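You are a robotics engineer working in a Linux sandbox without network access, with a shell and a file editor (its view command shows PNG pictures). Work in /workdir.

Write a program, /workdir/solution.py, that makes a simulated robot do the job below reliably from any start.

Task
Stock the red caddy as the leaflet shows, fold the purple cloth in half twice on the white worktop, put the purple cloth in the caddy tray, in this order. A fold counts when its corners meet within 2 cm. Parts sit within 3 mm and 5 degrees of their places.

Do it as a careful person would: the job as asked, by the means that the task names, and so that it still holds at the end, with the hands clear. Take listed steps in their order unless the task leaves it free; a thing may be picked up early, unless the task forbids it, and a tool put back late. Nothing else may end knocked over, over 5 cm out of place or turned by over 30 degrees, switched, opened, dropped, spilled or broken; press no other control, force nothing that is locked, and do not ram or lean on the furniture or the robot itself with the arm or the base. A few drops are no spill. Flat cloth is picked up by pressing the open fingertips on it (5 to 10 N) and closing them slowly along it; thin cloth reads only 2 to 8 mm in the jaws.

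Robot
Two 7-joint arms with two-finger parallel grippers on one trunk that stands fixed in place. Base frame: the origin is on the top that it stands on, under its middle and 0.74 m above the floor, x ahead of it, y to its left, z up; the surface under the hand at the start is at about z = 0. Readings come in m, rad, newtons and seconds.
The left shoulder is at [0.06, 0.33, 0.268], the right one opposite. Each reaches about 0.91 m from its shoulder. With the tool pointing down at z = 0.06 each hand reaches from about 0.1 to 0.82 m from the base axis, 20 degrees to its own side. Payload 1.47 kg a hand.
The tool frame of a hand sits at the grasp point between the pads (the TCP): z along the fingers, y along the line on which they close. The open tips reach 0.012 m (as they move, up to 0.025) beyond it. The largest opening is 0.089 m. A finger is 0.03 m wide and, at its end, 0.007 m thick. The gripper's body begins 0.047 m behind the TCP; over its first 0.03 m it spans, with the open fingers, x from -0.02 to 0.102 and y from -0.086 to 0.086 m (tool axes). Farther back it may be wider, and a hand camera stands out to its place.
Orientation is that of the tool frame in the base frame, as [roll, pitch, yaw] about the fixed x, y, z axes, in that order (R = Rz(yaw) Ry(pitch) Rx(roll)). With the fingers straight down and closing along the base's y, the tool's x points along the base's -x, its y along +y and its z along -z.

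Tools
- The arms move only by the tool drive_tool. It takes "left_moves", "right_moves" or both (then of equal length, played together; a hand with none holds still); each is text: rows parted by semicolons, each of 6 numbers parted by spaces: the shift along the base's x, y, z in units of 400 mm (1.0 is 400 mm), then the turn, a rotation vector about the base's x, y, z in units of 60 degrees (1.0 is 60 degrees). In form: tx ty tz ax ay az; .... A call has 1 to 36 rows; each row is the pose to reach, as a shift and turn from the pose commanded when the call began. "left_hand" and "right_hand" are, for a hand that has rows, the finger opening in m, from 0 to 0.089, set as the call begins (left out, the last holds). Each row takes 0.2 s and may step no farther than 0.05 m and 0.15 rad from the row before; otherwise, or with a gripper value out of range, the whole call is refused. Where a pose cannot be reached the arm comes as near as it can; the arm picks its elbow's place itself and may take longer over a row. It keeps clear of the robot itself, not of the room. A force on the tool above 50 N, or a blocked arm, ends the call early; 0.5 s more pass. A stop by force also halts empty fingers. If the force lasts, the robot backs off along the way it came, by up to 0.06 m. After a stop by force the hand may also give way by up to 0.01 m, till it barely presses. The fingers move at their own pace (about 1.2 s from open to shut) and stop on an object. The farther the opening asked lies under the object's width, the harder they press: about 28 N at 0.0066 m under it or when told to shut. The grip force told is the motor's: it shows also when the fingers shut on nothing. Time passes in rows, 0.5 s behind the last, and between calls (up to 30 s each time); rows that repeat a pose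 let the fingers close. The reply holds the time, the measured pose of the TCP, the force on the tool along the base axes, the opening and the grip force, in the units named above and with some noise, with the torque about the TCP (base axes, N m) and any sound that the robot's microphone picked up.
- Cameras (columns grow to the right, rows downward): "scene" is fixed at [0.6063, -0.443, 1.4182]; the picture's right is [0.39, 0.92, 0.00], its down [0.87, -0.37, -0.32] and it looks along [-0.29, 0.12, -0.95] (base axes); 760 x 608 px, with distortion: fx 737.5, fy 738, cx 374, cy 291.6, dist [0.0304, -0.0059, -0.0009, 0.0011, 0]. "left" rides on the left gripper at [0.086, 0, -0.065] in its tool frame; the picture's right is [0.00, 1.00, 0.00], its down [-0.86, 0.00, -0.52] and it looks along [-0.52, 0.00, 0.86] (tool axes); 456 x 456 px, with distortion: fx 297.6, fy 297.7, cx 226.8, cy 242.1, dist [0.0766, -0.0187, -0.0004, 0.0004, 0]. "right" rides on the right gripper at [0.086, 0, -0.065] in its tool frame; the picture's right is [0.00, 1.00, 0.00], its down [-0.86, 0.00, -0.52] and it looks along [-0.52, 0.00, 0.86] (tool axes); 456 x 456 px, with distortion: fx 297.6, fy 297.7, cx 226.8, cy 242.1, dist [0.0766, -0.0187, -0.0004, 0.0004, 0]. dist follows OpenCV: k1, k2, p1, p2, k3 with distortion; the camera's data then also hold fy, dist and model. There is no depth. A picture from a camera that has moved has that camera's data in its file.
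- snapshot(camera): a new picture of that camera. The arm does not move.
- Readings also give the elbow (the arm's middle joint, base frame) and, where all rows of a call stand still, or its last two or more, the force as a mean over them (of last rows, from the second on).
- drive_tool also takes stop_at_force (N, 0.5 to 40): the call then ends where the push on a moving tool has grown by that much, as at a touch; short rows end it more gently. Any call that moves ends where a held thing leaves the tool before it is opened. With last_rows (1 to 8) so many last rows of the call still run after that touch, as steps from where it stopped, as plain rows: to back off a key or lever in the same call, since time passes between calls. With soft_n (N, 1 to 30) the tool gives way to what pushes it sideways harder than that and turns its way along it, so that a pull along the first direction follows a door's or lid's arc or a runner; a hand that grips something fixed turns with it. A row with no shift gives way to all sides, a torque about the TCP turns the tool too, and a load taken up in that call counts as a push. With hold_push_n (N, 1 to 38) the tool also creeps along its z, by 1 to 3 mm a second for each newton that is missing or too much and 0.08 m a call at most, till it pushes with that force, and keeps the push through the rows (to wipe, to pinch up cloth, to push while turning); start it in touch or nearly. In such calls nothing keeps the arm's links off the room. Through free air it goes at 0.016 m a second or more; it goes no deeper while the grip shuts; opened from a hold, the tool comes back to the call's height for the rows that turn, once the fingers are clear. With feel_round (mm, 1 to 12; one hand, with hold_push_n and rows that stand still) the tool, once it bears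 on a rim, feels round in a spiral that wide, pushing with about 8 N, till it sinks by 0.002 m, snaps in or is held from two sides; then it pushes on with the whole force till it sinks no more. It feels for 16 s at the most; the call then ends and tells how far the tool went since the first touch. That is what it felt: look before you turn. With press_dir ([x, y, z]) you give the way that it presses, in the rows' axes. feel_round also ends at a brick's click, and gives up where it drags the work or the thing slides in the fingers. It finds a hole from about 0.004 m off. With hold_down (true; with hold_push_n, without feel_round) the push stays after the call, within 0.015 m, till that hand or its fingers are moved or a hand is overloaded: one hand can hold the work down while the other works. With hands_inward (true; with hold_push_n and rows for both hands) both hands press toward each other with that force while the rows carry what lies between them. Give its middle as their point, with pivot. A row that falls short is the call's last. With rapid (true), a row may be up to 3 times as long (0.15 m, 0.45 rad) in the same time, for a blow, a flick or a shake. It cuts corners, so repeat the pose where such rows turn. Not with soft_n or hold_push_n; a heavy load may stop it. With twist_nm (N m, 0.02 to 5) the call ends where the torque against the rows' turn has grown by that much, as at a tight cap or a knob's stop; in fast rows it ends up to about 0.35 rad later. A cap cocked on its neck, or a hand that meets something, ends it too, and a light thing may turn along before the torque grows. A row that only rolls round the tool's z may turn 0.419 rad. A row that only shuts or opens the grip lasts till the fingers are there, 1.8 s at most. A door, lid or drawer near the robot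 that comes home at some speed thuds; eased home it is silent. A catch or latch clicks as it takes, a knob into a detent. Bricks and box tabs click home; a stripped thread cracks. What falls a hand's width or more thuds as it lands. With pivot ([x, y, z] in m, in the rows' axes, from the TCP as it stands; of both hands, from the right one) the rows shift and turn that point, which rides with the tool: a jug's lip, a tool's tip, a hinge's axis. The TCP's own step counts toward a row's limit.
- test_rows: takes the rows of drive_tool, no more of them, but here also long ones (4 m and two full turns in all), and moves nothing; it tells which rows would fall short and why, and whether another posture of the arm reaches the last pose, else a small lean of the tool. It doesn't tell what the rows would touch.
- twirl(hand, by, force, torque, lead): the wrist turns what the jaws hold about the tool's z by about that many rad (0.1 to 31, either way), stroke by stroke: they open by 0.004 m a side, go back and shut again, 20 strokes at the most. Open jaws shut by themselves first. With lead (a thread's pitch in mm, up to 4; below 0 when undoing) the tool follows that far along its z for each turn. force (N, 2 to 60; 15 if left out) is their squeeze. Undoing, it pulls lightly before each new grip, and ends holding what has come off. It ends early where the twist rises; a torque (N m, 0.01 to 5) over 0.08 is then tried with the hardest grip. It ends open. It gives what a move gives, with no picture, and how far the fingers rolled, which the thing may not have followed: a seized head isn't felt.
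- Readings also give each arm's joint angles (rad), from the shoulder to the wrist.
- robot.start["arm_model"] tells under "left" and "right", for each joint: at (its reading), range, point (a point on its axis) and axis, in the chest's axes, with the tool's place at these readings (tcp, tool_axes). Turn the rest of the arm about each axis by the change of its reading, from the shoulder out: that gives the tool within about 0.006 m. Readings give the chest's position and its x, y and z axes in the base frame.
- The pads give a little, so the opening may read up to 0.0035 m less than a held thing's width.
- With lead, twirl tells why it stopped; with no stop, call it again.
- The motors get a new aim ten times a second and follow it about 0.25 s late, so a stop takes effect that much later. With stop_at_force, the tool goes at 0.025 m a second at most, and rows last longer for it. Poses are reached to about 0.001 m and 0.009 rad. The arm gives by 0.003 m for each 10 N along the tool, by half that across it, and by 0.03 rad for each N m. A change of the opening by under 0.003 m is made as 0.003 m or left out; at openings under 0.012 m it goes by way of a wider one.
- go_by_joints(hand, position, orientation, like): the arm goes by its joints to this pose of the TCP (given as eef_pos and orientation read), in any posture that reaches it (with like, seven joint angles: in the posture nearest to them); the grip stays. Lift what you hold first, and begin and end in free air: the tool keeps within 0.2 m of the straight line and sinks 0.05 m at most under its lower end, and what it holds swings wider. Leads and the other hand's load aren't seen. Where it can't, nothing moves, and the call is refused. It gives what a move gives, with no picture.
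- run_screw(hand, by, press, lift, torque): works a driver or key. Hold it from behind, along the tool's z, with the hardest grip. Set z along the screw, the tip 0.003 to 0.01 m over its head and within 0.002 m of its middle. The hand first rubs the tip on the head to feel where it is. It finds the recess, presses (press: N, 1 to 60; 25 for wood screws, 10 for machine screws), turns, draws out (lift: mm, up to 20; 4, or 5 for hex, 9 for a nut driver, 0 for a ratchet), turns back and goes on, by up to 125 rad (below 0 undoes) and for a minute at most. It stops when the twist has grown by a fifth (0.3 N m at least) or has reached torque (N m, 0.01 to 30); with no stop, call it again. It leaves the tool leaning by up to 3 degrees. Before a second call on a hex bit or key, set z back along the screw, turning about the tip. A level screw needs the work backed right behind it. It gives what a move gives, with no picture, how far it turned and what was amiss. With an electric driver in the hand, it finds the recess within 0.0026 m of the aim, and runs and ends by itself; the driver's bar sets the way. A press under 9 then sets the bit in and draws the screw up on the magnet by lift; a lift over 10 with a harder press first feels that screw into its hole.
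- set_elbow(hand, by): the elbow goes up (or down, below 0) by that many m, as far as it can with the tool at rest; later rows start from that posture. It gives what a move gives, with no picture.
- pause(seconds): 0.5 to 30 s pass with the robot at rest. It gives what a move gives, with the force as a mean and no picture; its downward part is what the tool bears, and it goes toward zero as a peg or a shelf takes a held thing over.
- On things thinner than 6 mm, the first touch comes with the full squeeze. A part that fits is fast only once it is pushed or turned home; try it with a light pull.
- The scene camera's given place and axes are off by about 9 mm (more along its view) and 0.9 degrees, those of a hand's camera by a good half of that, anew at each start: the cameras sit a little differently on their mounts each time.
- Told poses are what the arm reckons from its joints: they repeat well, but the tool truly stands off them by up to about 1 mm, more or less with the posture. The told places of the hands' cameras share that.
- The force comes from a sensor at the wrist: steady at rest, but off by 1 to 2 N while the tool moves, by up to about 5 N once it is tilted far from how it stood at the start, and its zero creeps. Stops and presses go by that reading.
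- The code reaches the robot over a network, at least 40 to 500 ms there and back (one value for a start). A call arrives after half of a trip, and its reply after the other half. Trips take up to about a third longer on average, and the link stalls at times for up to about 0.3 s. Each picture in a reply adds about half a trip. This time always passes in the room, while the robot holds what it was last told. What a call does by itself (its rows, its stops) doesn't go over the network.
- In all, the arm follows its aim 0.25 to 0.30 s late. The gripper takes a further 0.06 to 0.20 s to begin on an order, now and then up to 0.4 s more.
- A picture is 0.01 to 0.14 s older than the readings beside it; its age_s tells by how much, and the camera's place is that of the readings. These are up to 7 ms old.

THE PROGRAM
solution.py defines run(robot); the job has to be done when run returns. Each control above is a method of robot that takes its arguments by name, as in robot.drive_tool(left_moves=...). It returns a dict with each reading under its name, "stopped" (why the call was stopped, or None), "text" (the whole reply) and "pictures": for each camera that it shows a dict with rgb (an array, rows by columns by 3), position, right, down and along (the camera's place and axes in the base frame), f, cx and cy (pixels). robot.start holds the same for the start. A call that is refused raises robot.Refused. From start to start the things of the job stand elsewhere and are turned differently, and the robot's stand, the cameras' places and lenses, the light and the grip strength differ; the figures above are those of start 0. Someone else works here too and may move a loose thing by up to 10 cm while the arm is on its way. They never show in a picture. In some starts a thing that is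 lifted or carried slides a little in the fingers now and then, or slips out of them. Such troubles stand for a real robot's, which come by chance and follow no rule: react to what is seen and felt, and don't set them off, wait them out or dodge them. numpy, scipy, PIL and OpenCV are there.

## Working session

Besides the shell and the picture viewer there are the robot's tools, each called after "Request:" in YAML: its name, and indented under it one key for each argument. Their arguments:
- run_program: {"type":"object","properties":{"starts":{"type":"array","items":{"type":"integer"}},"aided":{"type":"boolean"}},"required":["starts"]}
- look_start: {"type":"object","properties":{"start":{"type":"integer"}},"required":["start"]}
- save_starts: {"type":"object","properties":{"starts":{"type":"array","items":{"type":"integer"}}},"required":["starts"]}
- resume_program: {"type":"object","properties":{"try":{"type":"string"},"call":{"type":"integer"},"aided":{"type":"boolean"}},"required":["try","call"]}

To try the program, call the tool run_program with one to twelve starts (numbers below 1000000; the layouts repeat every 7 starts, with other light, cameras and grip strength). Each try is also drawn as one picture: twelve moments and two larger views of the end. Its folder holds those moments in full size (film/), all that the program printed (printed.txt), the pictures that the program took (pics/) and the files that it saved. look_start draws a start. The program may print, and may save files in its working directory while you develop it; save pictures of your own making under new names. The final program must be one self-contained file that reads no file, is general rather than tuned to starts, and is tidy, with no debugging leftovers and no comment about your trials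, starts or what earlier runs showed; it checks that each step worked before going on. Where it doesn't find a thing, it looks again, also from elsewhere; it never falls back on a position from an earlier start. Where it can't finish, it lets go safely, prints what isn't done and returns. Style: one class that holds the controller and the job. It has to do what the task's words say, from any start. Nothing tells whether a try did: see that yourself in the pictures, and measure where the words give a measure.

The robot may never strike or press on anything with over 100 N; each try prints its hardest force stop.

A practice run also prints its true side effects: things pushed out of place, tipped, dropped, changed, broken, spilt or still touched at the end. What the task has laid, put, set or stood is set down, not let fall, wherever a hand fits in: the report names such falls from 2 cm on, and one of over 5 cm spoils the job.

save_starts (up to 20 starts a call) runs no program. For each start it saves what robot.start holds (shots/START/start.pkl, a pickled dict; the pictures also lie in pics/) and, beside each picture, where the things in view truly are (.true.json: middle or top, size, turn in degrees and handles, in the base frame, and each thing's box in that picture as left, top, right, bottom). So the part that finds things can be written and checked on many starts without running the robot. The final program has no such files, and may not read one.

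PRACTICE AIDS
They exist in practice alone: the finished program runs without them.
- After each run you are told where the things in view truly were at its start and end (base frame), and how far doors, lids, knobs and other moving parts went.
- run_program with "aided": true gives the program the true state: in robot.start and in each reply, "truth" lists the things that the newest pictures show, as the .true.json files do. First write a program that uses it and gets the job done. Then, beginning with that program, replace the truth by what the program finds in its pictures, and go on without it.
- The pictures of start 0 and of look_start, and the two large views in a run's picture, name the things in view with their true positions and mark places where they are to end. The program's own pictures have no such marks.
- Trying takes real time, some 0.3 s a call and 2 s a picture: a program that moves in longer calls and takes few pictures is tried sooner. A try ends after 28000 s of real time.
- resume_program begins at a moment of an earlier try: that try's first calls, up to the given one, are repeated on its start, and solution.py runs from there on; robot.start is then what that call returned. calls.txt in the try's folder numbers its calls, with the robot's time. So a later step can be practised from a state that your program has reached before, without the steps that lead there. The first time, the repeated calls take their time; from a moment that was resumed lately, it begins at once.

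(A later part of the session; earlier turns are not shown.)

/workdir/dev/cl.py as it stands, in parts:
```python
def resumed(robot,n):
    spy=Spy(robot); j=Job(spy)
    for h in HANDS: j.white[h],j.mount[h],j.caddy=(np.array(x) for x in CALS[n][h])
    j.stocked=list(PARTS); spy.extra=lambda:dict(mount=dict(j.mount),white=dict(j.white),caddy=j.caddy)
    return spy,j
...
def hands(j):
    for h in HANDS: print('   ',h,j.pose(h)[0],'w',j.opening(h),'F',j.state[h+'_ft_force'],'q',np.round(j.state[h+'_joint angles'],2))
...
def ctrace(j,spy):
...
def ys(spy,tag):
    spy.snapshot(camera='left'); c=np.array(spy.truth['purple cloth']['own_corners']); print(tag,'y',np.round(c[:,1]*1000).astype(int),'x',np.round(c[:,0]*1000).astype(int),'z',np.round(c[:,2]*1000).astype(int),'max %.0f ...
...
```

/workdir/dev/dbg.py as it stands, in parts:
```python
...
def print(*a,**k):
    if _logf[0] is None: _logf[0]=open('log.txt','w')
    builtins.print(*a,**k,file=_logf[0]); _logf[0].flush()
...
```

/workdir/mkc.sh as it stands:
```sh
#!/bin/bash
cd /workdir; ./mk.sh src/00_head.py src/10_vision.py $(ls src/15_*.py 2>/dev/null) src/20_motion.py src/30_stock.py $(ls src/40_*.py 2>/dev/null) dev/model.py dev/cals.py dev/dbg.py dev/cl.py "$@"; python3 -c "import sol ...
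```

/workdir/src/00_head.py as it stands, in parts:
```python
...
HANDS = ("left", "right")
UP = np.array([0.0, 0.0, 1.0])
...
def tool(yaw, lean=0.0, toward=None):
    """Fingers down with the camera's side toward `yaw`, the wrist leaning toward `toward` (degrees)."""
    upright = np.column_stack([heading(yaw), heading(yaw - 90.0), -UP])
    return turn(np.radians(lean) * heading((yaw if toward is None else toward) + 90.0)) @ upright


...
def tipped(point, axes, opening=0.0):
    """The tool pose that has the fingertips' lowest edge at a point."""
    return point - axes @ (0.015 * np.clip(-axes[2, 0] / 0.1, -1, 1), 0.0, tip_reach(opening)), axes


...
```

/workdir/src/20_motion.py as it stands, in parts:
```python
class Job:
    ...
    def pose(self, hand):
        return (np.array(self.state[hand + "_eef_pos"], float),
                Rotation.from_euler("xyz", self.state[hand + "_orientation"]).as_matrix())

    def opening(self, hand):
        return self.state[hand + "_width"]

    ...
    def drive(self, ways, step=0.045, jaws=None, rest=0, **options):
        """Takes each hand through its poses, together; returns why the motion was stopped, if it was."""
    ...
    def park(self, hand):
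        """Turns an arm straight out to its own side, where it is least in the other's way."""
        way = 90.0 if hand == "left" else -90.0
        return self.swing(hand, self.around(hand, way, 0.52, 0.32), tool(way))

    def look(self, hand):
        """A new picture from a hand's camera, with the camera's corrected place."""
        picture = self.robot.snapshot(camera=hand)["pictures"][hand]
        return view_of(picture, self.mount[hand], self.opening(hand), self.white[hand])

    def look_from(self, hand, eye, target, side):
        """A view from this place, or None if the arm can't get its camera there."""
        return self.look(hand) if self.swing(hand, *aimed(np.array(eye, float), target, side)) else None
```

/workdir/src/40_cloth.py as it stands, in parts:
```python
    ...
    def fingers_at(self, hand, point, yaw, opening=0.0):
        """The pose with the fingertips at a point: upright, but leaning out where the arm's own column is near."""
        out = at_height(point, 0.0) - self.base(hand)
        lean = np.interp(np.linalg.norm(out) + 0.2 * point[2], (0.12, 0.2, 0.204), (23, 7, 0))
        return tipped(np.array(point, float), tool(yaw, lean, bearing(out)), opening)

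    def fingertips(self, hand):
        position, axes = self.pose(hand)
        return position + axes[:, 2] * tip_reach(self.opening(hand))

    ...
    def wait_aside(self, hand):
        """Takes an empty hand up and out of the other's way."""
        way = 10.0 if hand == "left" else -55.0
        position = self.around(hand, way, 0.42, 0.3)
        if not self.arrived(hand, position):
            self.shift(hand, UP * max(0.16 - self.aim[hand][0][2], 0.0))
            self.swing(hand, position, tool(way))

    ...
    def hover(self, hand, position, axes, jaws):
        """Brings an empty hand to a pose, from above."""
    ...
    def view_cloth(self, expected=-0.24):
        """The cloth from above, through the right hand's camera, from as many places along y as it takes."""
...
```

```bash
cd /workdir && cat dev/cl.py dev/c14.py dev/c13.py dev/f1.py dev/cals.py dev/cg.sh; cat src/15_cloth_vision.py; grep -n "def fold\|def lift_by" -A16 dev/40_cloth_old.py | head -90
```

```text
def resumed(robot,n):
    spy=Spy(robot); j=Job(spy)
    for h in HANDS: j.white[h],j.mount[h],j.caddy=(np.array(x) for x in CALS[n][h])
    j.stocked=list(PARTS); spy.extra=lambda:dict(mount=dict(j.mount),white=dict(j.white),caddy=j.caddy)
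    return spy,j
def scene(spy,tag=''):
    spy.tag=tag; r=spy.snapshot(camera='scene'); return corners(spy,tag)
def corners(spy,tag=''):
    t=spy.truth['purple cloth']; c=np.array(t['own_corners'])
    print(f"[{spy.last['time_s']:.0f} s{spy.n-1}]",tag,np.round(c*1000).astype(int).tolist(),'open',t.get('lies_open'),'top',t.get('top_z')); return c
def hands(j):
    for h in HANDS: print('   ',h,j.pose(h)[0],'w',j.opening(h),'F',j.state[h+'_ft_force'],'q',np.round(j.state[h+'_joint angles'],2))
def pinch(j,hand,point,axes,opening=0.04,push=7):
    j.move(hand,tipped(point+UP*0.015,axes,opening),jaws=opening,rest=2)
    j.move(hand,tipped(point-UP*0.012,axes,opening),step=0.004,stop_at_force=4)
    j.move(hand,j.aim[hand],rest=2,hold_push_n=push)
    j.move(hand,j.aim[hand],jaws=0.0,rest=8,hold_push_n=push)
    print('pinch',hand,j.opening(hand),j.pose(hand)[0])
def path(j,pts,yl,yr,RL,RR,**k):
    return j.drive({'left':[tipped([x,yl,z],RL) for x,z in pts],'right':[tipped([x,yr,z],RR) for x,z in pts]},**k)
def overview(j,spy,tag):
    j.park('left'); j.swing('right',np.array([0.30,-0.24,0.27]),tool(0,-8)); spy.tag=tag; v=j.look('right'); corners(spy,tag); return v
def lay_forward(j,spy,yl,yr,RL,RR,x0=0.16,x1=0.40,hang=0.28):
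    path(j,[(x0,hang+0.05),(x0,hang-0.01)],yl,yr,RL,RR,rest=3); corners(spy,'touch')
    path(j,[((x0+x1)/2,0.11),(x1,0.012)],yl,yr,RL,RR,step=0.02,rest=2)
def release(j,hs=HANDS,w=0.04,up=0.1):
    j.drive({h:[j.aim[h]] for h in hs},jaws={h:w for h in hs})
    j.drive({h:[(j.aim[h][0]+UP*up,j.aim[h][1])] for h in hs},step=0.025)
def taut(j,limit=3.0,step=0.008,most=30):
    for k in range(most):
        d=unit(j.aim['left'][0]-j.aim['right'][0])
        f=(np.array(j.state['right_ft_force'])-j.state['left_ft_force'])@d/2
        if f>limit: break
        j.drive({'left':[(j.aim['left'][0]+d*step/2,j.aim['left'][1])],'right':[(j.aim['right'][0]-d*step/2,j.aim['right'][1])]},rest=2)
    print('taut',np.linalg.norm(j.pose('left')[0]-j.pose('right')[0]),f)
def tip_near(j,hand,at,side,h=0.16):
    """look from straight above at the tip nearest to `at`"""
    R=tool(side); p=at_height(at+0.015*heading(side),h)-R@CAMERA_AT
    if np.linalg.norm(p-j.aim[hand][0])<0.15 and np.linalg.norm(turn_between(R,j.aim[hand][1]))<1.2: j.move(hand,(p,R),jaws=0.06,rest=1)
    else: j.swing(hand,p,R)
    v=j.look(hand); pl=cloth_plan([v]); ts=tips_of(pl)
    return min(ts,key=lambda t:np.linalg.norm(t.at-at))
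def pinch2(j,hand,point,axes,opening=0.04,push=7,slow=False):
    j.move(hand,tipped(point+UP*0.012,axes,opening),jaws=opening,rest=1)
    j.move(hand,tipped(point-UP*0.012,axes,opening),step=0.005,stop_at_force=4)
    j.move(hand,j.aim[hand],rest=2,hold_push_n=push)
    if slow:
        for w in np.arange(opening-0.008,0.011,-0.008): j.move(hand,j.aim[hand],jaws=w,rest=1,hold_push_n=push)
    j.move(hand,j.aim[hand],jaws=0.0,rest=5,hold_push_n=push)
    return j.opening(hand)
def pinch_both(j,spots,opening=0.04,push=7):
    """spots: {hand:(point,axes)}"""
    j.drive({h:[tipped(p+UP*0.012,R,opening)] for h,(p,R) in spots.items()},jaws={h:opening for h in spots},rest=1)
    for h,(p,R) in spots.items():
        j.move(h,tipped(p-UP*0.012,R,opening),step=0.005,stop_at_force=4)
        j.move(h,j.aim[h],rest=2,hold_push_n=push)
        j.move(h,j.aim[h],jaws=0.0,rest=5,hold_push_n=push)
        print('pinch',h,j.opening(h),j.pose(h)[0]-p)
def gaps(c):
    d=cdist(c,c)*1000; return ' '.join('%d%d:%.0f'%(a,b,d[a,b]) for a in range(4) for b in range(a+1,4))
def pairpath(j,pts,off,RL,RR,**k):
    off=np.array(off)
    return j.drive({'left':[tipped(np.array(p)+off,RL) for p in pts],'right':[tipped(np.array(p)-off,RR) for p in pts]},**k)
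def ctrace(j,spy):
    spy.extra=lambda:dict(mount=dict(j.mount),white=dict(j.white),caddy=j.caddy)
    trace(j,spy,['stretch','lay_out','lay_alone','lay_back','fold_first','fold_second','stow','put_down'])
    vc=j.view_cloth
    def vc2(*a):
        spy.tag='view'; pl=vc(*a)
        if pl is None: print('no plan'); return pl
        q,s=quadrangle(pl); q=q[np.argsort([(-90.0 - bearing(c - q.mean(0))) % 360 for c in q])]
        t='sides %s stray %.0f'%(np.round(np.linalg.norm(q-np.roll(q,-1,0),axis=1)*1000).astype(int),s*1000)
        if 'purple cloth' in spy.truth: c=np.array(spy.truth['purple cloth']['own_corners']); print(f"[{spy.last['time_s']:.0f} s{spy.n-1}] view",str(np.round(c*1000).astype(int).tolist()).replace(' ',''),t,'gaps',np.sort(np.round(cdist(c,c)[np.triu_indices(4,1)]*1000).astype(int))[[0,1,5]])
        else: print(f"[{spy.last['time_s']:.0f} s{spy.n-1}] view",t)
        return pl
    j.view_cloth=vc2
    ru=j.rub
    def ru2(h,ws):
        ru(h,ws); print('     pinch',h,np.round(j.fingertips(h)*1000).astype(int),'yaw %.0f'%yaw_of(j.pose(h)[1]),'w',j.opening(h))
    j.rub=ru2
    bt=j.best_tip
    def bt2(pl,h):
        t=bt(pl,h)
        if t is None: print('     no tip',h); return t
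        c=np.array(spy.truth['purple cloth']['own_corners']) if 'purple cloth' in spy.truth else np.zeros((4,3)); d=np.linalg.norm((c-t.at)[:,:2],axis=1)
        print('     tip',h,t.at[:2],'@%.0f'%bearing(t.out),(t.shares*100).astype(int),'corner %d at %.0f mm'%(d.argmin(),d.min()*1000)); return t
    j.best_tip=bt2
def lview(j,spy,tag):
    j.swing('left',np.array([0.3,-0.2,0.27]),tool(0,-8)); j.set_jaws('left',0.089); spy.tag=tag; v=j.look('left'); print('   ',gaps(corners(spy,tag))); return v
def shots(j,spy,tag,hs=HANDS):
    for h in hs: spy.tag=tag; spy.snapshot(camera=h)
    c=corners(spy,tag); print('    w',[j.opening(h) for h in HANDS],gaps(c))
def ys(spy,tag):
    spy.snapshot(camera='left'); c=np.array(spy.truth['purple cloth']['own_corners']); print(tag,'y',np.round(c[:,1]*1000).astype(int),'x',np.round(c[:,0]*1000).astype(int),'z',np.round(c[:,2]*1000).astype(int),'max %.0f'%(cdist(c,c).max()*1000))
def edge_x(j,y):
    j.hover('left',*j.fingers_at('left',(0.36,y,0.08),0,0.06),0.06)
    pl=cloth_plan([j.look('left')]); o=pl.outline; return o[np.abs(o[:,1]-y)<0.01][:,0].max()
def trial(j,spy,y,opening,push,stepw,inset=0.013):
    x=edge_x(j,y); h='left'; z=np.zeros(3)
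    j.press(h,np.array([x-inset,y,0.0]),0,opening,push,2)
    if stepw:
        for w in np.arange(opening-stepw,0.0115,-stepw): j.shift(h,z,jaws=w,hold_push_n=push)
    j.shift(h,z,jaws=0.0,rest=5,hold_push_n=push); w=j.opening(h)
    spy.tag='%g %g %g w%.1f'%(opening,push,stepw,w*1000); spy.snapshot(camera=h)
    print(spy.n-1,'y %.3f x %.3f'%(y,x),spy.tag,'z %.4f'%j.pose(h)[0][2])
    if x>0.385: j.shift(h,heading(180)*(x-0.378),step=0.005,hold_push_n=3)
    for w in np.arange(0.016,opening+0.006,0.012): j.shift(h,z,jaws=w,rest=1,hold_push_n=5)
    j.shift(h,UP*0.03); print('   ',j.pose(h)[0],j.aim[h][0],j.opening(h))
BIAS=0.0103
def run(robot):
    spy,j=resumed(robot,52); spy.limit=600
    ctrace(j,spy)
    plan=cloth_plan([j.look('right')]); c=oblong(plan,(0.148,0.168),(0.3,0.325))
    bias = BIAS * unit(c[0] - c[1]); left,right=c[2:].mean(0)+bias,c[:2].mean(0)+bias
    way = unit(left - right)
    j.wait_aside('right')
    j.press('left',left-0.015*way,bearing(way),0.042,7,2); j.rub('left',[0.036,0.03,0.024,0.018,0.012,0]); ys(spy,'L pinched')
    j.pinch('right',right+0.013*way,bearing(-way))
    j.carry({h:[j.raised(h,0.175)] for h in HANDS},0.018,rest=2); ys(spy,'up')
    span=j.span()
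    go=lambda pts,**k:(j.carry_between([(0.312,y,z) for y,z in pts],span,0,**k),ys(spy,str(pts[-1])))
    go([(-0.28,0.175)],step=0.02,rest=4)
    go([(-0.245,0.135),(-0.19,0.08)],step=0.012)
    go([(-0.14,0.03)],step=0.012)
    go([(-0.12,0.006)],step=0.012)
    go([(-0.095,0.006)],step=0.012)
    j.release(HANDS, 0.03); ys(spy,'released')
    j.wait_aside('left'); j.view_cloth()
def run(robot):
    spy,j=resumed(robot,27); spy.limit=1100
    ctrace(j,spy)
    def stop(): hands(j); raise TimeoutError('first trouble')
    j.put_down=stop
    try: j.fold_and_stow()
    except (Trouble,TimeoutError) as e: print('GAVE UP',e)
    print('real',time.time()-spy.t0)
def run(robot):
    spy=Spy(robot); j=Job(spy); spy.limit=1900
    ctrace(j,spy)
    st=j.stock
    def st2(): st(); print('STOCKED',spy.last['time_s'],'real %.0f'%(time.time()-spy.t0),{h:[np.round(j.white[h],1).tolist(),np.round(j.mount[h],5).tolist(),np.round(j.caddy,5).tolist()] for h in HANDS})
    j.stock=st2
    try: j.run()
    except TimeoutError as e: print('GAVE UP',e)
    print('real %.0f'%(time.time()-spy.t0))
CALS={26: {'left': [[192.0, 183.0, 167.0], [-0.00109, -0.001, -0.00296, -0.00464, 0.00785, 0.00036], [0.10752, 0.0952, 0.27396]], 'right': [[203.0, 193.0, 176.0], [0.00067, 0.00099, 0.01311, -0.00116, 0.00385, -0.00272], [0.10861, 0.09505, 0.01283]]}, 27: {'left': [[193.0, 189.0, 177.0], [-0.00295, -0.00279, -0.00041, -0.01316, 0.00276, -0.00204], [0.10826, 0.09575, 0.11225]], 'right': [[177.0, 169.0, 156.0], [-0.0044, 0.00226, -0.00154, 0.00333, -0.00234, -0.00272], [0.10695, 0.09516, -0.09049]]}, 28: {'left': [[177.0, 165.0, 147.0], [-0.00357, 0.00413, -0.0022, -0.00536, 0.00232, 0.00302], [0.10798, 0.09531, 0.12175]], 'right': [[192.0, 180.0, 160.0], [-0.0007, -0.00213, -0.00376, -0.00072, 0.00638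, 0.01595], [0.10853, 0.09606, 0.10126]]}, 29: {'left': [[210.99998474121094, 205.0, 185.0], [-3e-05, 0.00554, -0.00527, -0.00281, -0.00995, -8e-05], [0.10805, 0.09507, -0.18743]], 'right': [[208.99998474121094, 195.0, 182.0], [0.00345, -0.0013, -0.00117, -0.00598, -0.00259, 0.00486], [0.10819, 0.09516, -0.08768]]}}

CALS[47]={'left': [[204.0, 192.0, 178.0], [0.00046, -0.00024, 0.00357, -0.00042, 0.00959, 0.00418], [0.10628, 0.09578, -0.09476]], 'right': [[240.0, 220.0, 197.0], [0.00571, 0.00014, -0.00631, 0.00068, -0.00495, -0.00516], [0.10628, 0.09578, -0.09476]]}

CALS[48]={'left': [[213.5, 201.0, 178.0], [-0.00347, 0.00044, -0.00102, 0.00511, 0.00759, 0.00853], [0.10782, 0.09366, -0.0344]], 'right': [[193.0, 182.0, 165.0], [-0.00654, -0.00507, 0.00131, -0.00213, 0.00235, -0.00083], [0.10782, 0.09366, -0.0344]]}

CALS[49]={'left': [[198.0, 181.0, 158.0], [-0.00207, -0.00253, 0.00451, -0.00157, 0.00169, -0.00592], [0.10785, 0.09475, 0.00827]], 'right': [[184.0, 171.0, 151.0], [-0.00083, -0.00021, 0.00892, -0.00195, 0.01045, 0.00203], [0.10785, 0.09475, 0.00827]]}

CALS[50]={'left': [[191.0, 177.0, 157.0], [-0.00257, 0.0017, -0.00239, 0.00291, -0.00361, 0.00404], [0.10746, 0.09441, 0.0043]], 'right': [[196.0, 181.0, 162.0], [-0.00312, -0.00023, -0.00386, -0.01085, -0.00105, 0.00139], [0.10746, 0.09441, 0.0043]]}

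CALS[51]={'left': [[219.0, 207.0, 187.0], [-0.00012, 4e-05, 0.00147, 0.00165, 0.00139, 0.00625], [0.10807, 0.09529, -0.28682]], 'right': [[218.0, 210.0, 191.0], [-0.00196, -0.00301, 0.00531, -0.00205, 0.01024, 0.00571], [0.10807, 0.09529, -0.28682]]}

CALS[52]={'left': [[208.0, 200.0, 179.0], [-0.00557, -0.00077, -0.00121, 0.00489, 0.00181, 0.00191], [0.10745, 0.09427, -0.04278]], 'right': [[206.5, 196.0, 178.0], [-0.00351, -0.00175, 0.013, -0.01105, -0.00344, -0.00836], [0.10745, 0.09427, -0.04278]]}
#!/bin/bash
for d in "$@"; do echo "== $d"; grep -v -e "-> None" $d/log.txt | sed -e 's/STOCKED \(.*\) {.left.*/STOCKED \1/' -e 's/F \[.*q \[[^]]*\]//' | grep -v -e "${X:-zzzz}" | cut -c1-${W:-150} | head -${N:-40}; done
# ---------------------------------------------------------------- the cloth

def cloth_plan(views, z=0.002):
    """The cloth from above, a millimetre to the cell: the places that are purple in every view that shows them."""
    def judged(grid):
        pixels = [project(view, grid) for view in views]
        shown = [pick(view.free, at) for view, at in zip(views, pixels)]
        bare = [seen & (sample(view.masks["purple"], at) < 0.5) for view, at, seen in zip(views, pixels, shown)]
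        return np.any(shown, axis=0) & ~np.any(bare, axis=0), np.any(shown, axis=0)

    coarse = plan_grid(WORKTOP[0], np.add(WORKTOP[1], 0.06), 0.006, z)
    labels, count = ndimage.label(ndimage.binary_opening(judged(coarse)[0]))
    if not count:
        return None
    spots = coarse[labels == np.bincount(labels[labels > 0]).argmax()]
    grid = plan_grid(spots.min(0) - 0.07, spots.max(0) + 0.07, 0.001, z)
    cloth, shown = judged(grid)
    labels = ndimage.label(ndimage.binary_closing(cloth, iterations=1))[0]
    cloth = ndimage.binary_fill_holes(labels == np.bincount(labels[labels > 0]).argmax())
    outline = max(cv2.findContours(np.uint8(cloth), cv2.RETR_EXTERNAL, cv2.CHAIN_APPROX_NONE)[0], key=len)[:, 0]
    cells = outline[:, 1], outline[:, 0]
    return SimpleNamespace(grid=grid, cloth=cloth, outline=grid[cells], hidden=disc_mean(~shown, 10)[cells] > 0.01)


def on_plan(plan, layer, points):
    return pick(layer, (points - plan.grid[0, 0])[..., 1::-1] / 0.001)


def disc_mean(layer, radius):
    disc = np.float32(np.hypot(*np.ogrid[-radius:radius + 1, -radius:radius + 1]) <= radius)
    return cv2.filter2D(np.float32(layer), -1, disc / disc.sum(), borderType=cv2.BORDER_CONSTANT)


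def tips_of(plan):
    """The outline's pointed places, each with the way that it points and the cloth's share of discs round it."""
    shares = np.column_stack([on_plan(plan, disc_mean(plan.cloth, radius), plan.outline) for radius in (7, 16, 32)])
    blunt = shares[:, :2].mean(1)
    tips = []
    for k in np.flatnonzero((blunt == ndimage.minimum_filter1d(blunt, 41, mode="wrap")) & ~plan.hidden):
        at = plan.outline[k]
        near = plan.grid[plan.cloth & (np.linalg.norm(plan.grid - at, axis=2) < 0.02)]
        if all(np.linalg.norm(at - tip.at) > 0.01 for tip in tips):
            tips.append(SimpleNamespace(at=at, out=unit(at - near.mean(0)), shares=shares[k]))
    return tips


def quadrangle(plan):
    """The corners of the four straight sides that fit the cloth's outline, and how far the outline strays from them."""
    outline = plan.outline[:, :2]
    corners = cv2.boxPoints(cv2.minAreaRect(np.float32(outline * 1000))) / 1000.0
    for _ in range(3):
        ways = unit(np.roll(corners, -1, 0) - corners)
        normals = ways[:, ::-1] * (1, -1)
        off = np.abs(outline @ normals.T - (corners * normals).sum(1))
        lines = [cv2.fitLine(np.float32(outline[off.argmin(1) == k] * 1000), cv2.DIST_L1, 0, 0.01, 0.01).ravel()
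                 for k in range(4)]
        rows = np.array([(way_y, -way_x, (way_y * x - way_x * y) / 1000) for way_x, way_y, x, y in lines])
        corners = np.array([np.linalg.lstsq(rows[[k - 1, k], :2], rows[[k - 1, k], 2], rcond=None)[0] for k in range(4)])
    return np.column_stack([corners, np.zeros(4)]), float(off.min(1).max())


def oblong(plan, across_x, along_y):
    """The corners (near right, near left, far left, far right) if the cloth lies as a neat oblong of this size."""
    corners, stray = quadrangle(plan)
    corners = corners[np.argsort([(-90.0 - bearing(corner - corners.mean(0))) % 360 for corner in corners])]
    sides = np.linalg.norm(corners - np.roll(corners, -1, 0), axis=1)
    fits = all(low < side < high for side, (low, high) in zip(sides, (along_y, across_x) * 2))
    return corners if fits and stray < 0.009 else None


def bite_of(plan, tip, depth):
    """Where, which way and how wide the open fingers go down to take in a tip: a narrow one by its last `depth`."""
    if tip.shares[1] > 0.24:
        return tip.at - (depth + 0.011) * tip.out, bearing(tip.out), 0.04
    near = plan.grid[plan.cloth & (np.linalg.norm(plan.grid - tip.at, axis=2) < 0.06)]
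    off = np.linalg.norm(near - tip.at, axis=1)
    end, rest = near[off < 0.012], near[off > 0.018]
    options = []
    for yaw in bearing(tip.out) + np.arange(-90, 91, 5):
        out, side = heading(yaw), heading(yaw + 90)
        middle = out * ((end @ out).max() - depth + 0.015) + side * (end @ side).mean()
        beyond = np.maximum(np.abs((rest - middle) @ np.column_stack([out, side])) - (0.015, 0.022), 0.0)
        options.append((nearness(np.linalg.norm(beyond, axis=1), 0.016).sum() + abs(yaw - bearing(tip.out)) / 5, yaw, middle))
    _, yaw, middle = min(options, key=lambda option: option[0])
    return middle, yaw, 0.03


def purple_share(views, points):
    """How many of the points that the views show are cloth in them."""
    pixels = [project(view, points) for view in views]
    shown = sum(pick(view.free, at).sum() for view, at in zip(views, pixels))
    return sum(pick(view.free & view.masks["purple"], at).sum() for view, at in zip(views, pixels)) / max(shown, 1)
191:    def lift_by_midline(self, left, right):
192-        """Pinches the cloth at both ends of a line and lifts it till its halves hang side by side."""
193-        way = unit(left - right)
194-        grips = {"left": (left - 0.013 * way, bearing(way)), "right": (right + 0.013 * way, bearing(-way))}
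195-        for hand in ("right", "left"):
196-            if not self.pinch(hand, *grips[hand]):
197-                raise Trouble("the cloth's edge could not be pinched")
198-        self.carry({hand: [(self.fingertips(hand) + UP * 0.17, grips[hand][1])] for hand in HANDS}, 0.018, rest=2)
199-        return np.linalg.norm(self.fingertips("left") - self.fingertips("right"))
200-
201:    def fold_first(self, corners):
202-        """Lifts the spread cloth by its middle and draws it back onto the worktop over the edge."""
203-        half = np.linalg.norm(corners[1] - corners[0]) / 2 + 0.002
204-        span = self.lift_by_midline(corners[1] + half * unit(corners[2] - corners[1]),
205-                                    corners[0] + half * unit(corners[3] - corners[0]))
206-        self.carry_between([(0.435, -0.235, 0.17), (0.435, -0.235, 0.1)], heading(90) * span, 90, rest=2)
207-        self.carry_between([(0.39, -0.235, 0.06), (0.33, -0.235, 0.025), (0.25, -0.235, 0.008)],
208-                           heading(90) * span, 90, step=0.012, rest=2)
209-        self.release(HANDS)
210-
211:    def fold_second(self, corners):
212-        """Lifts the strip by its middle and lays it down with the new crease toward the caddy."""
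213-        bias = 0.005 * unit(corners[0] - corners[1])
214-        span = self.lift_by_midline(corners[2:].mean(0) + bias, corners[:2].mean(0) + bias)
215-        self.carry_between([(0.316, -0.28, 0.165)], heading(0) * span, 0, rest=4)
216-        self.carry_between([(0.316, -0.245, 0.125), (0.313, -0.19, 0.075), (0.31, -0.125, 0.025), (0.308, -0.085, 0.008)],
217-                           heading(0) * span, 0, step=0.01, rest=2)
218-        self.release(HANDS, 0.03)
219-
220-    def stow(self, corners):
221-        """Draws the folded cloth by its crease over the caddy's wall into the tray."""
222-        way = unit(corners[1] + corners[2] - corners[0] - corners[3])
223-        point = corners[1:3].mean(0) - 0.005 * way
224-        if not self.pinch("right", point, bearing(way) - 90):
225-            raise Trouble("the folded cloth could not be pinched")
226-        self.carry({"right": [(on_caddy(self.caddy, *place), self.caddy[2] + yaw) for place, yaw in (
227-            ((0.165, -0.17, 0.09), 10), ((0.145, -0.11, 0.095), 10), ((0.145, -0.04, 0.06), 0),
--
249:    def fold_and_stow(self):
250-        """Looks at the cloth and takes the next step that its shape calls for, till it lies folded in the tray."""
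251-        folds, self.tried = 0, []
252-        for _ in range(24):
253-            try:
254-                self.wait_aside("left")
255-                plan = self.view_cloth()
256-                sheet = oblong(plan, (0.19, 0.25), (0.3, 0.325))
257-                strip = oblong(plan, (0.148, 0.168), (0.3, 0.325)) if folds == 1 else None
258-                square = oblong(plan, (0.148, 0.17), (0.148, 0.172)) if folds == 2 else None
259-                if square is not None and self.in_tray(square):
260-                    return
261-                if square is not None:
262-                    self.stow(square)
263-                elif strip is not None:
264-                    self.fold_second(strip)
265-                    folds = 2
```

```bash
cd /workdir && cat > dev/c15.py <<'EOF'
LEAN=42
def run(robot):
    spy,j=resumed(robot,52); spy.limit=600
    ctrace(j,spy)
    span=j.span(); print(span,[j.opening(h) for h in HANDS],j.fingertips('left'),j.fingertips('right'))
    def go(pts,**k):
        ways={'left':[tipped(np.array([0.312+span/2,y,z+0.008*l/45]),tool(0,l,90)) for y,z,l in pts],'right':[j.fingers_at('right',(0.312-span/2,y,z),180) for y,z,l in pts]}
        print(j.drive(ways,**k),[j.opening(h) for h in HANDS],[np.round(j.pose(h)[0]-ways[h][-1][0],3) for h in HANDS]); ys(spy,str(pts[-1]))
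    go([(-0.31,0.165,0)],step=0.02,rest=4)
    go([(-0.28,0.12,LEAN/3),(-0.23,0.07,LEAN*2/3)],step=0.012)
    go([(-0.175,0.022,LEAN)],step=0.012)
    go([(-0.145,0.006,LEAN)],step=0.012,rest=2); hands(j); spy.snapshot(camera='scene')
    j.drive({h:[j.aim[h]] for h in HANDS},jaws={'left':0.016,'right':0.03})
    j.drive({h:[(j.aim[h][0]-j.aim[h][1][:,2]*0.04,j.aim[h][1]),(j.aim[h][0]-j.aim[h][1][:,2]*0.04+UP*0.05,j.aim[h][1])] for h in HANDS},step=0.02)
    ys(spy,'released')
    j.wait_aside('left'); j.view_cloth()
EOF
./mkc.sh dev/c15.py; sed -n 215,226p runs/045_start52/calls.txt | cut -c1-150
```

```text
215 426.7 s snapshot
216 428.3 s drive_tool
217 429.8 s drive_tool
218 431.6 s drive_tool
219 435.5 s drive_tool
220 435.6 s snapshot
221 435.8 s snapshot
222 439.1 s drive_tool
223 439.3 s snapshot
224 439.5 s snapshot
225 441.7 s drive_tool
226 441.8 s snapshot
```

Request:
resume_program:
  try: "045_start52"
  call: 222
  aided: true

```text
start 52: the program ran to its end; ended at 463 s after 17 calls; force stops 0; side effects: none; picture: runs/054_start52/film.png
truly, at the start (base frame, m): cleaner can middle [0.204, -0.557, 0.067], turned 148.0 degrees; dye can middle [0.107, -0.674, 0.067], turned 88.0 degrees; developer can middle [0.173, -0.39, 0.067], turned 120.0 degrees; pocket lamp middle [0.205, -0.682, 0.052], turned 96.0 degrees; marking crayon middle [0.367, -0.449, 0.043], turned 64.0 degrees; purple cloth middle [0.227, -0.266, 0.019], its own corners [[0.198, -0.319, 0.001], [0.143, -0.22, 0.001], [0.334, -0.243, 0.001], [0.223, -0.389, 0.002]], 28% lying open; white worktop top [0.044, -0.24, 0.0], turned 90.0 degrees; caddy tray top [0.255, 0.095, 0.004], turned 90.0 degrees; red caddy middle [0.217, 0.095, 0.021], turned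 90.0 degrees; clipboard middle [-0.148, -0.73, 0.009], turned 94.0 degrees
truly, at the end (base frame, m): cleaner can middle [0.107, -0.003, 0.071], turned -137.0 degrees; dye can middle [0.108, 0.057, 0.071], turned -106.0 degrees; developer can middle [0.107, 0.157, 0.071], turned -151.0 degrees; pocket lamp middle [0.108, 0.108, 0.056], turned -113.0 degrees; marking crayon middle [0.107, 0.204, 0.047], turned 5.0 degrees; purple cloth middle [0.317, -0.209, 0.004], its own corners [[0.392, -0.29, 0.005], [0.387, -0.286, 0.001], [0.392, -0.273, 0.004], [0.39, -0.289, 0.007]], 26% lying open; white worktop top [0.044, -0.24, 0.0], turned 90.0 degrees; caddy tray top [0.255, 0.095, 0.004], turned 90.0 degrees; red caddy middle [0.217, 0.095, 0.021], turned 90.0 degrees
```

```bash
cd /workdir && N=30 W=170 dev/cg.sh runs/054_*
```

```text
== runs/054_start52
0.13330098295059034 [0.0047, 0.0036] [ 0.3859 -0.2363  0.1736] [ 0.2527 -0.2312  0.1691]
  [440.6]  drive_tool left [ 0.379  -0.2963  0.1908] w 0.0047  SHORT 
  [440.6]  drive_tool right [ 0.2455 -0.3096  0.1898] w 0.0036  SHORT 
      ['left hand out of reach, approached as far as the arm can: row 4 (row 4: the arm is stretched; short by 0.014 m and 0.0 rad)']
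None [0.0047, 0.0036] [array([0.   , 0.014, 0.001]), array([ 0.,  0., -0.])]
(-0.31, 0.165, 0) y [-306 -296 -296 -306] x [391 385 387 393] z [17 20 23 21] max 13
None [0.0047, 0.0036] [array([-0., -0.,  0.]), array([-0.001, -0.001, -0.   ])]
(-0.23, 0.07, 28.0) y [-307 -297 -282 -323] x [391 387 392 387] z [5 1 3 1] max 41
None [0.0044, 0.0036] [array([-0.001, -0.   ,  0.001]), array([-0.001, -0.   , -0.   ])]
(-0.175, 0.022, 42) y [-306 -296 -282 -316] x [392 387 392 388] z [5 1 3 1] max 34
None [0.0044, 0.0036] [array([ 0.001, -0.001, -0.   ]), array([0.   , 0.001, 0.001])]
(-0.145, 0.006, 42) y [-292 -287 -274 -291] x [391 386 392 389] z [5 1 4 6] max 18
    left [ 0.3793 -0.1289  0.0319] w 0.0044 
    right [ 0.2455 -0.1444  0.0324] w 0.0036 
released y [-290 -286 -273 -289] x [392 387 392 390] z [5 1 4 7] max 17
[462 s6] view [[392,-290,5],[387,-286,1],[392,-273,4],[390,-289,7]] sides [155 160 164 154] stray 5 gaps [ 3  7 17]
```

```bash
cd /workdir && tail -3 runs/054_start52/calls.txt; cat > dev/c16.py <<'EOF'
def run(robot):
    spy,j=resumed(robot,52); spy.limit=600
    j.park('left')
    T=np.array([0.385,-0.28,0.003])
    for eye,side in (((0.47,-0.30,0.075),0),((0.45,-0.36,0.08),-50),((0.385,-0.39,0.09),-90)):
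        v=j.look_from('right',eye,T,side+180); print(eye,v is not None)
        if v is None: v=j.look_from('right',np.add(eye,(0,0,0.02)),T,side); print(eye,v is not None)
EOF
./mkc.sh dev/c16.py; grep -n "def aimed" -A8 src/00_head.py | head -3; cat dev/pics.py dev/crop.py
```

```text
237 458.4 s drive_tool
238 462.4 s go_by_joints
239 462.5 s snapshot
96:def aimed(eye, target, side):
97-    """The tool pose that has its camera at `eye`, looking at `target`, the picture's top toward `side`."""
98-    along = unit(np.asarray(target, float) - eye)
import sys,glob,pickle,numpy as np,cv2
# usage: pics.py cols scale run:idx run:idx ...
cols=int(sys.argv[1]); sc=float(sys.argv[2]); ims=[]
for a in sys.argv[3:]:
    if a.endswith(('.png','.jpg')): im=cv2.imread(a); lab=a[-18:]
    else:
        r,i=a.split(':'); f=glob.glob('/workdir/runs/%s/s%03d_*.pkl'%(r,int(i)))[0]; p=pickle.load(open(f,'rb')); im=np.ascontiguousarray(np.array(p['rgb'])[...,::-1]); lab='%s %s %s'%(r[-7:],i,p['tag'])
    im=cv2.resize(im,None,fx=sc*456/im.shape[0],fy=sc*456/im.shape[0],interpolation=cv2.INTER_AREA); cv2.putText(im,lab,(3,12),0,0.4,(0,255,255),1); ims.append(im)
h=max(i.shape[0] for i in ims); w=max(i.shape[1] for i in ims); o=np.zeros((h*((len(ims)-1)//cols+1),w*cols,3),np.uint8)
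for k,i in enumerate(ims): o[k//cols*h:k//cols*h+i.shape[0],k%cols*w:k%cols*w+i.shape[1]]=i
cv2.imwrite('/workdir/v/a.png',o)
import sys,glob,pickle,numpy as np,cv2
# crop.py cols x0 y0 x1 y1 scale run:i...
cols=int(sys.argv[1]); x0,y0,x1,y1=map(int,sys.argv[2:6]); sc=float(sys.argv[6]); ims=[]
for a in sys.argv[7:]:
    r,i=a.split(':'); p=pickle.load(open(glob.glob('/workdir/runs/%s/s%03d_*.pkl'%(r,int(i)))[0],'rb')); im=np.ascontiguousarray(np.array(p['rgb'])[y0:y1,x0:x1,::-1])
    im=cv2.convertScaleAbs(cv2.resize(im,None,fx=sc,fy=sc,interpolation=cv2.INTER_CUBIC),alpha=1.3); cv2.putText(im,'%s %s'%(i,p['tag']),(3,12),0,0.45,(0,255,255),1); ims.append(im)
h,w=ims[0].shape[:2]; o=np.zeros((h*((len(ims)-1)//cols+1),w*cols,3),np.uint8)
for k,i in enumerate(ims): o[k//cols*h:k//cols*h+h,k%cols*w:k%cols*w+w]=i
cv2.imwrite('/workdir/v/a.png',o)
```

```bash
cd /workdir && cat > dev/c16.py <<'EOF'
def run(robot):
    spy,j=resumed(robot,52); spy.limit=600
    for p,R in (((0.40,-0.27,0.03),tool(0,15)),((0.385,-0.29,0.035),tool(-90,15))):
        j.hover('right',np.array(p),R,0.089); j.look('right')
EOF
./mkc.sh dev/c16.py
```

```text
(no output)
```

Request:
resume_program:
  try: "054_start52"
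  call: 239
  aided: true

```text
start 52: the program ran to its end; ended at 473 s after 8 calls; force stops 0; side effects: none; picture: runs/055_start52/film.png
truly, at the start (base frame, m): cleaner can middle [0.204, -0.557, 0.067], turned 148.0 degrees; dye can middle [0.107, -0.674, 0.067], turned 88.0 degrees; developer can middle [0.173, -0.39, 0.067], turned 120.0 degrees; pocket lamp middle [0.205, -0.682, 0.052], turned 96.0 degrees; marking crayon middle [0.367, -0.449, 0.043], turned 64.0 degrees; purple cloth middle [0.227, -0.266, 0.019], its own corners [[0.198, -0.319, 0.001], [0.143, -0.22, 0.001], [0.334, -0.243, 0.001], [0.223, -0.389, 0.002]], 28% lying open; white worktop top [0.044, -0.24, 0.0], turned 90.0 degrees; caddy tray top [0.255, 0.095, 0.004], turned 90.0 degrees; red caddy middle [0.217, 0.095, 0.021], turned 90.0 degrees; clipboard middle [-0.148, -0.73, 0.009], turned 94.0 degrees
truly, at the end (base frame, m): cleaner can middle [0.107, -0.003, 0.071], turned -137.0 degrees; dye can middle [0.108, 0.057, 0.071], turned -106.0 degrees; developer can middle [0.107, 0.157, 0.071], turned -151.0 degrees; pocket lamp middle [0.108, 0.108, 0.056], turned -113.0 degrees; marking crayon middle [0.107, 0.204, 0.047], turned 5.0 degrees; purple cloth middle [0.317, -0.209, 0.004], its own corners [[0.392, -0.29, 0.005], [0.387, -0.286, 0.001], [0.392, -0.273, 0.004], [0.39, -0.289, 0.007]], 26% lying open; white worktop top [0.044, -0.24, 0.0], turned 90.0 degrees; caddy tray top [0.255, 0.095, 0.004], turned 90.0 degrees; red caddy middle [0.217, 0.095, 0.021], turned 90.0 degrees
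```

```bash
cd /workdir && python3 dev/crop.py 2 60 80 400 380 2 055_start52:0 055_start52:1
```

```text
(no output)
```

View /workdir/v/a.png

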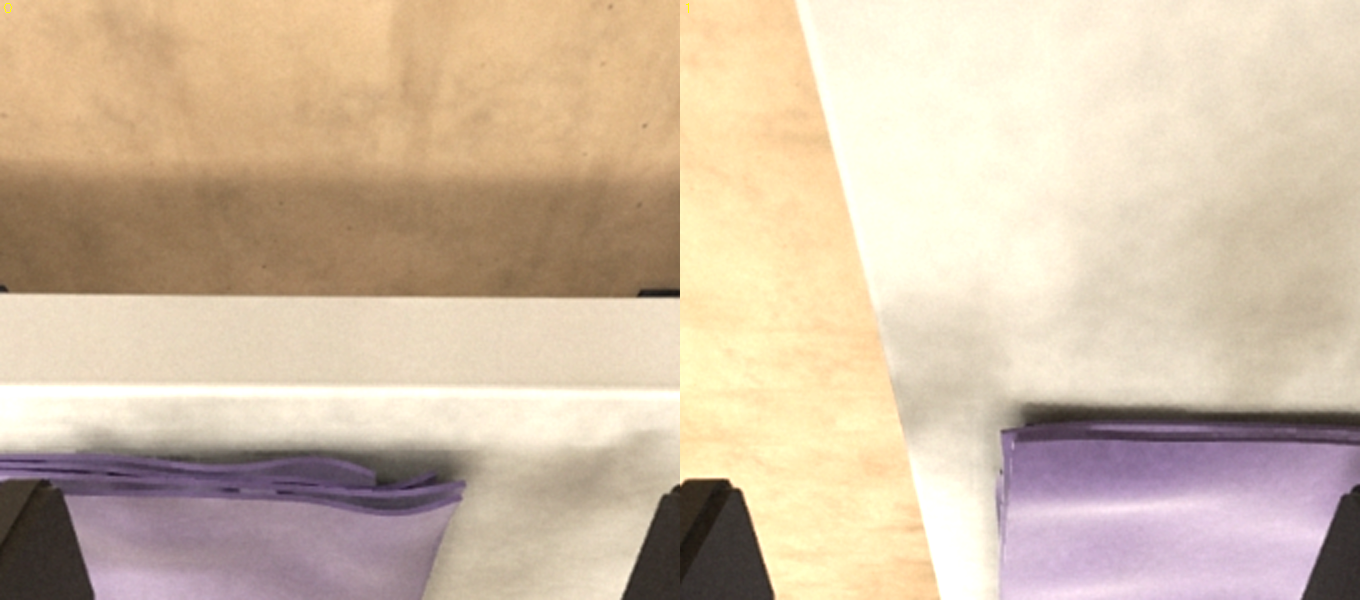

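```bash
cd /workdir && cat > dev/c16.py <<'EOF'
def run(robot):
    spy,j=resumed(robot,52); spy.limit=600
    for p,R in (((0.425,-0.15,0.022),tool(0,25)),((0.425,-0.21,0.022),tool(0,25))):
        j.hover('right',np.array(p),R,0.089); j.look('right')
EOF
./mkc.sh dev/c16.py
```

```text
(no output)
```

Request:
resume_program:
  try: "054_start52"
  call: 239
  aided: true

```text
start 52: the program ran to its end; ended at 470 s after 6 calls; force stops 0; side effects: none; picture: runs/056_start52/film.png
truly, at the start (base frame, m): cleaner can middle [0.204, -0.557, 0.067], turned 148.0 degrees; dye can middle [0.107, -0.674, 0.067], turned 88.0 degrees; developer can middle [0.173, -0.39, 0.067], turned 120.0 degrees; pocket lamp middle [0.205, -0.682, 0.052], turned 96.0 degrees; marking crayon middle [0.367, -0.449, 0.043], turned 64.0 degrees; purple cloth middle [0.227, -0.266, 0.019], its own corners [[0.198, -0.319, 0.001], [0.143, -0.22, 0.001], [0.334, -0.243, 0.001], [0.223, -0.389, 0.002]], 28% lying open; white worktop top [0.044, -0.24, 0.0], turned 90.0 degrees; caddy tray top [0.255, 0.095, 0.004], turned 90.0 degrees; red caddy middle [0.217, 0.095, 0.021], turned 90.0 degrees; clipboard middle [-0.148, -0.73, 0.009], turned 94.0 degrees
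truly, at the end (base frame, m): cleaner can middle [0.107, -0.003, 0.071], turned -137.0 degrees; dye can middle [0.108, 0.057, 0.071], turned -106.0 degrees; developer can middle [0.107, 0.157, 0.071], turned -151.0 degrees; pocket lamp middle [0.108, 0.108, 0.056], turned -113.0 degrees; marking crayon middle [0.107, 0.204, 0.047], turned 5.0 degrees; purple cloth middle [0.317, -0.209, 0.004], its own corners [[0.392, -0.29, 0.005], [0.387, -0.286, 0.001], [0.392, -0.273, 0.004], [0.39, -0.289, 0.007]], 26% lying open; white worktop top [0.044, -0.24, 0.0], turned 90.0 degrees; caddy tray top [0.255, 0.095, 0.004], turned 90.0 degrees; red caddy middle [0.217, 0.095, 0.021], turned 90.0 degrees
```

```bash
cd /workdir && python3 dev/crop.py 1 40 300 420 420 3.2 056_start52:0 056_start52:1
```

```text
(no output)
```

View /workdir/v/a.png

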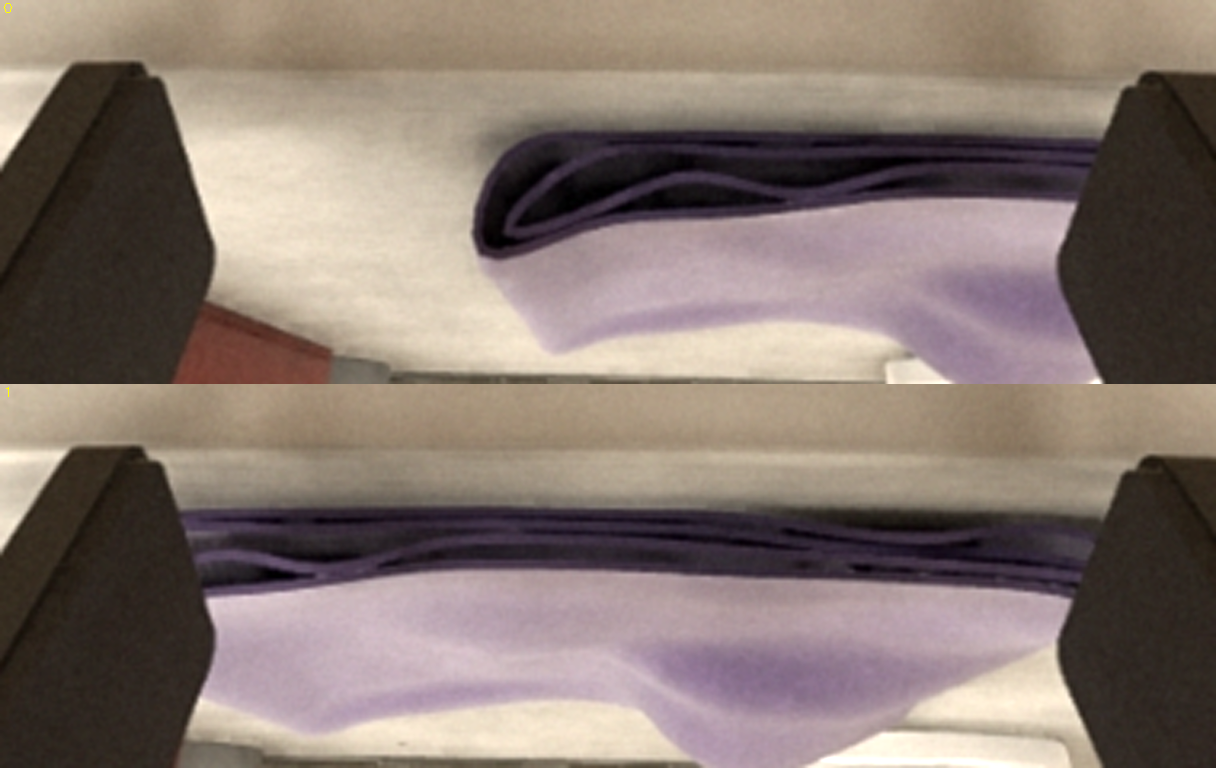

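```bash
cd /workdir && cat > dev/c15.py <<'EOF'
LEAN=45
def run(robot):
    spy,j=resumed(robot,52); spy.limit=600
    ctrace(j,spy)
    span=j.span()
    def go(pts,**k):
        ways={'left':[tipped(np.array([0.312+span/2,y,z]),tool(0,l,90)) for y,z,l in pts],'right':[j.fingers_at('right',(0.312-span/2,y+l/45*0.008,z),180) for y,z,l in pts]}
        print(j.drive(ways,**k),[j.opening(h) for h in HANDS],[np.round(j.state[h+'_ft_force'],1) for h in HANDS]); ys(spy,str(pts[-1]))
    go([(-0.31,0.165,12)],step=0.02,rest=4)
    go([(-0.28,0.12,LEAN/2),(-0.23,0.07,LEAN),(-0.185,0.022,LEAN),(-0.165,0.01,LEAN)],step=0.012)
    go([(-0.155,0.0075,LEAN)],step=0.012,rest=2)
    go([(-0.145,0.006,LEAN)],step=0.012,rest=2)
    go([(-0.135,0.0045,LEAN)],step=0.012,rest=2)
    j.drive({h:[(j.aim[h][0]+UP*0.005,j.aim[h][1])] for h in HANDS},jaws={'left':0.016,'right':0.03},rest=3)
    j.drive({h:[(j.aim[h][0]-j.aim[h][1][:,2]*0.04,j.aim[h][1]),(j.aim[h][0]-j.aim[h][1][:,2]*0.04+UP*0.05,j.aim[h][1])] for h in HANDS},step=0.02)
    ys(spy,'released')
    j.wait_aside('left'); j.view_cloth()
    j.hover('right',np.array((0.425,-0.15,0.022)),tool(0,25),0.089); j.look('right')
EOF
./mkc.sh dev/c15.py
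```

```text
(no output)
```

Request:
resume_program:
  try: "045_start52"
  call: 222
  aided: true

```text
start 52: the program ran to its end; ended at 472 s after 22 calls; force stops 0; side effects: none; picture: runs/057_start52/film.png
truly, at the start (base frame, m): cleaner can middle [0.204, -0.557, 0.067], turned 148.0 degrees; dye can middle [0.107, -0.674, 0.067], turned 88.0 degrees; developer can middle [0.173, -0.39, 0.067], turned 120.0 degrees; pocket lamp middle [0.205, -0.682, 0.052], turned 96.0 degrees; marking crayon middle [0.367, -0.449, 0.043], turned 64.0 degrees; purple cloth middle [0.227, -0.266, 0.019], its own corners [[0.198, -0.319, 0.001], [0.143, -0.22, 0.001], [0.334, -0.243, 0.001], [0.223, -0.389, 0.002]], 28% lying open; white worktop top [0.044, -0.24, 0.0], turned 90.0 degrees; caddy tray top [0.255, 0.095, 0.004], turned 90.0 degrees; red caddy middle [0.217, 0.095, 0.021], turned 90.0 degrees; clipboard middle [-0.148, -0.73, 0.009], turned 94.0 degrees
truly, at the end (base frame, m): cleaner can middle [0.107, 0.0, 0.071], turned -135.0 degrees; dye can middle [0.106, 0.059, 0.071], turned -105.0 degrees; developer can middle [0.103, 0.159, 0.071], turned -150.0 degrees; pocket lamp middle [0.106, 0.11, 0.056], turned -111.0 degrees; marking crayon middle [0.102, 0.206, 0.047], turned 7.0 degrees; purple cloth middle [0.313, -0.196, 0.005], its own corners [[0.386, -0.28, 0.002], [0.38, -0.27, 0.001], [0.387, -0.257, 0.001], [0.384, -0.28, 0.004]], 26% lying open; white worktop top [0.044, -0.24, 0.0], turned 90.0 degrees; caddy tray top [0.252, 0.101, 0.004], turned 91.0 degrees; red caddy middle [0.215, 0.1, 0.021], turned 91.0 degrees
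```

```bash
cd /workdir && N=30 W=170 dev/cg.sh runs/057_*
```

```text
== runs/057_start52
None [0.0047, 0.0036] [array([-0.2,  0.4, -0.2]), array([ 0. ,  0.7, -0.5])]
(-0.31, 0.165, 12) y [-320 -309 -309 -320] x [390 385 388 393] z [16 20 23 22] max 14
None [0.0044, 0.0036] [array([-0.3,  0.3,  0.5]), array([-0.2,  0.5,  0.6])]
(-0.165, 0.01, 45) y [-305 -293 -280 -307] x [390 384 391 387] z [3 1 1 2] max 27
None [0.0047, 0.0036] [array([-0.1,  0.2,  0.9]), array([-0.2,  0. ,  2.3])]
(-0.155, 0.0075, 45) y [-298 -287 -274 -299] x [387 381 388 384] z [3 1 1 3] max 25
None [0.0047, 0.004] [array([-0.3,  0.4,  1. ]), array([-0.1, -1.1,  4.9])]
(-0.145, 0.006, 45) y [-288 -278 -265 -288] x [387 381 388 385] z [2 1 1 4] max 23
None [0.0047, 0.004] [array([ 0.9, -4.4,  4. ]), array([ 0.4, -1.3,  5.9])]
(-0.135, 0.0045, 45) y [-280 -270 -257 -280] x [386 380 387 384] z [2 1 1 4] max 23
released y [-280 -270 -257 -280] x [386 380 387 384] z [2 1 1 4] max 23
[465 s6] view [[386,-280,2],[380,-270,1],[387,-257,1],[384,-280,4]] sides [157 159 163 157] stray 4 gaps [ 3 11 23]
```

```bash
cd /workdir && cat > dev/c15.py <<'EOF'
LEAN=45
def run(robot):
    spy,j=resumed(robot,52); spy.limit=600
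    ctrace(j,spy)
    span=j.span()
    def go(pts,**k):
        ways={'left':[tipped(np.array([0.312+span/2,y,z]),tool(0,l,90)) for y,z,l in pts],'right':[j.fingers_at('right',(0.312-span/2,y+l/45*0.008,z),180) for y,z,l in pts]}
        r=j.drive(ways,**k); ys(spy,str(pts[-1])+str(r))
    go([(-0.345,0.17,25)],step=0.02,rest=4)
    go([(-0.31,0.125,35),(-0.26,0.08,LEAN),(-0.22,0.06,LEAN)],step=0.012)
    go([(-0.19,0.06,LEAN)],step=0.012,rest=2)
    go([(-0.165,0.045,LEAN)],step=0.012,rest=2)
    go([(-0.145,0.032,LEAN)],step=0.012,rest=2); spy.snapshot(camera='right')
    j.drive({h:[j.aim[h]] for h in HANDS},jaws={'left':0.03,'right':0.03},rest=3)
    j.drive({h:[(j.aim[h][0]-j.aim[h][1][:,2]*0.04,j.aim[h][1]),(j.aim[h][0]-j.aim[h][1][:,2]*0.04+UP*0.05,j.aim[h][1])] for h in HANDS},step=0.02)
    ys(spy,'released')
    j.wait_aside('left'); j.view_cloth()
    j.hover('right',np.array((0.425,-0.16,0.022)),tool(0,25),0.089); j.look('right')
EOF
./mkc.sh dev/c15.py
```

```text
(no output)
```

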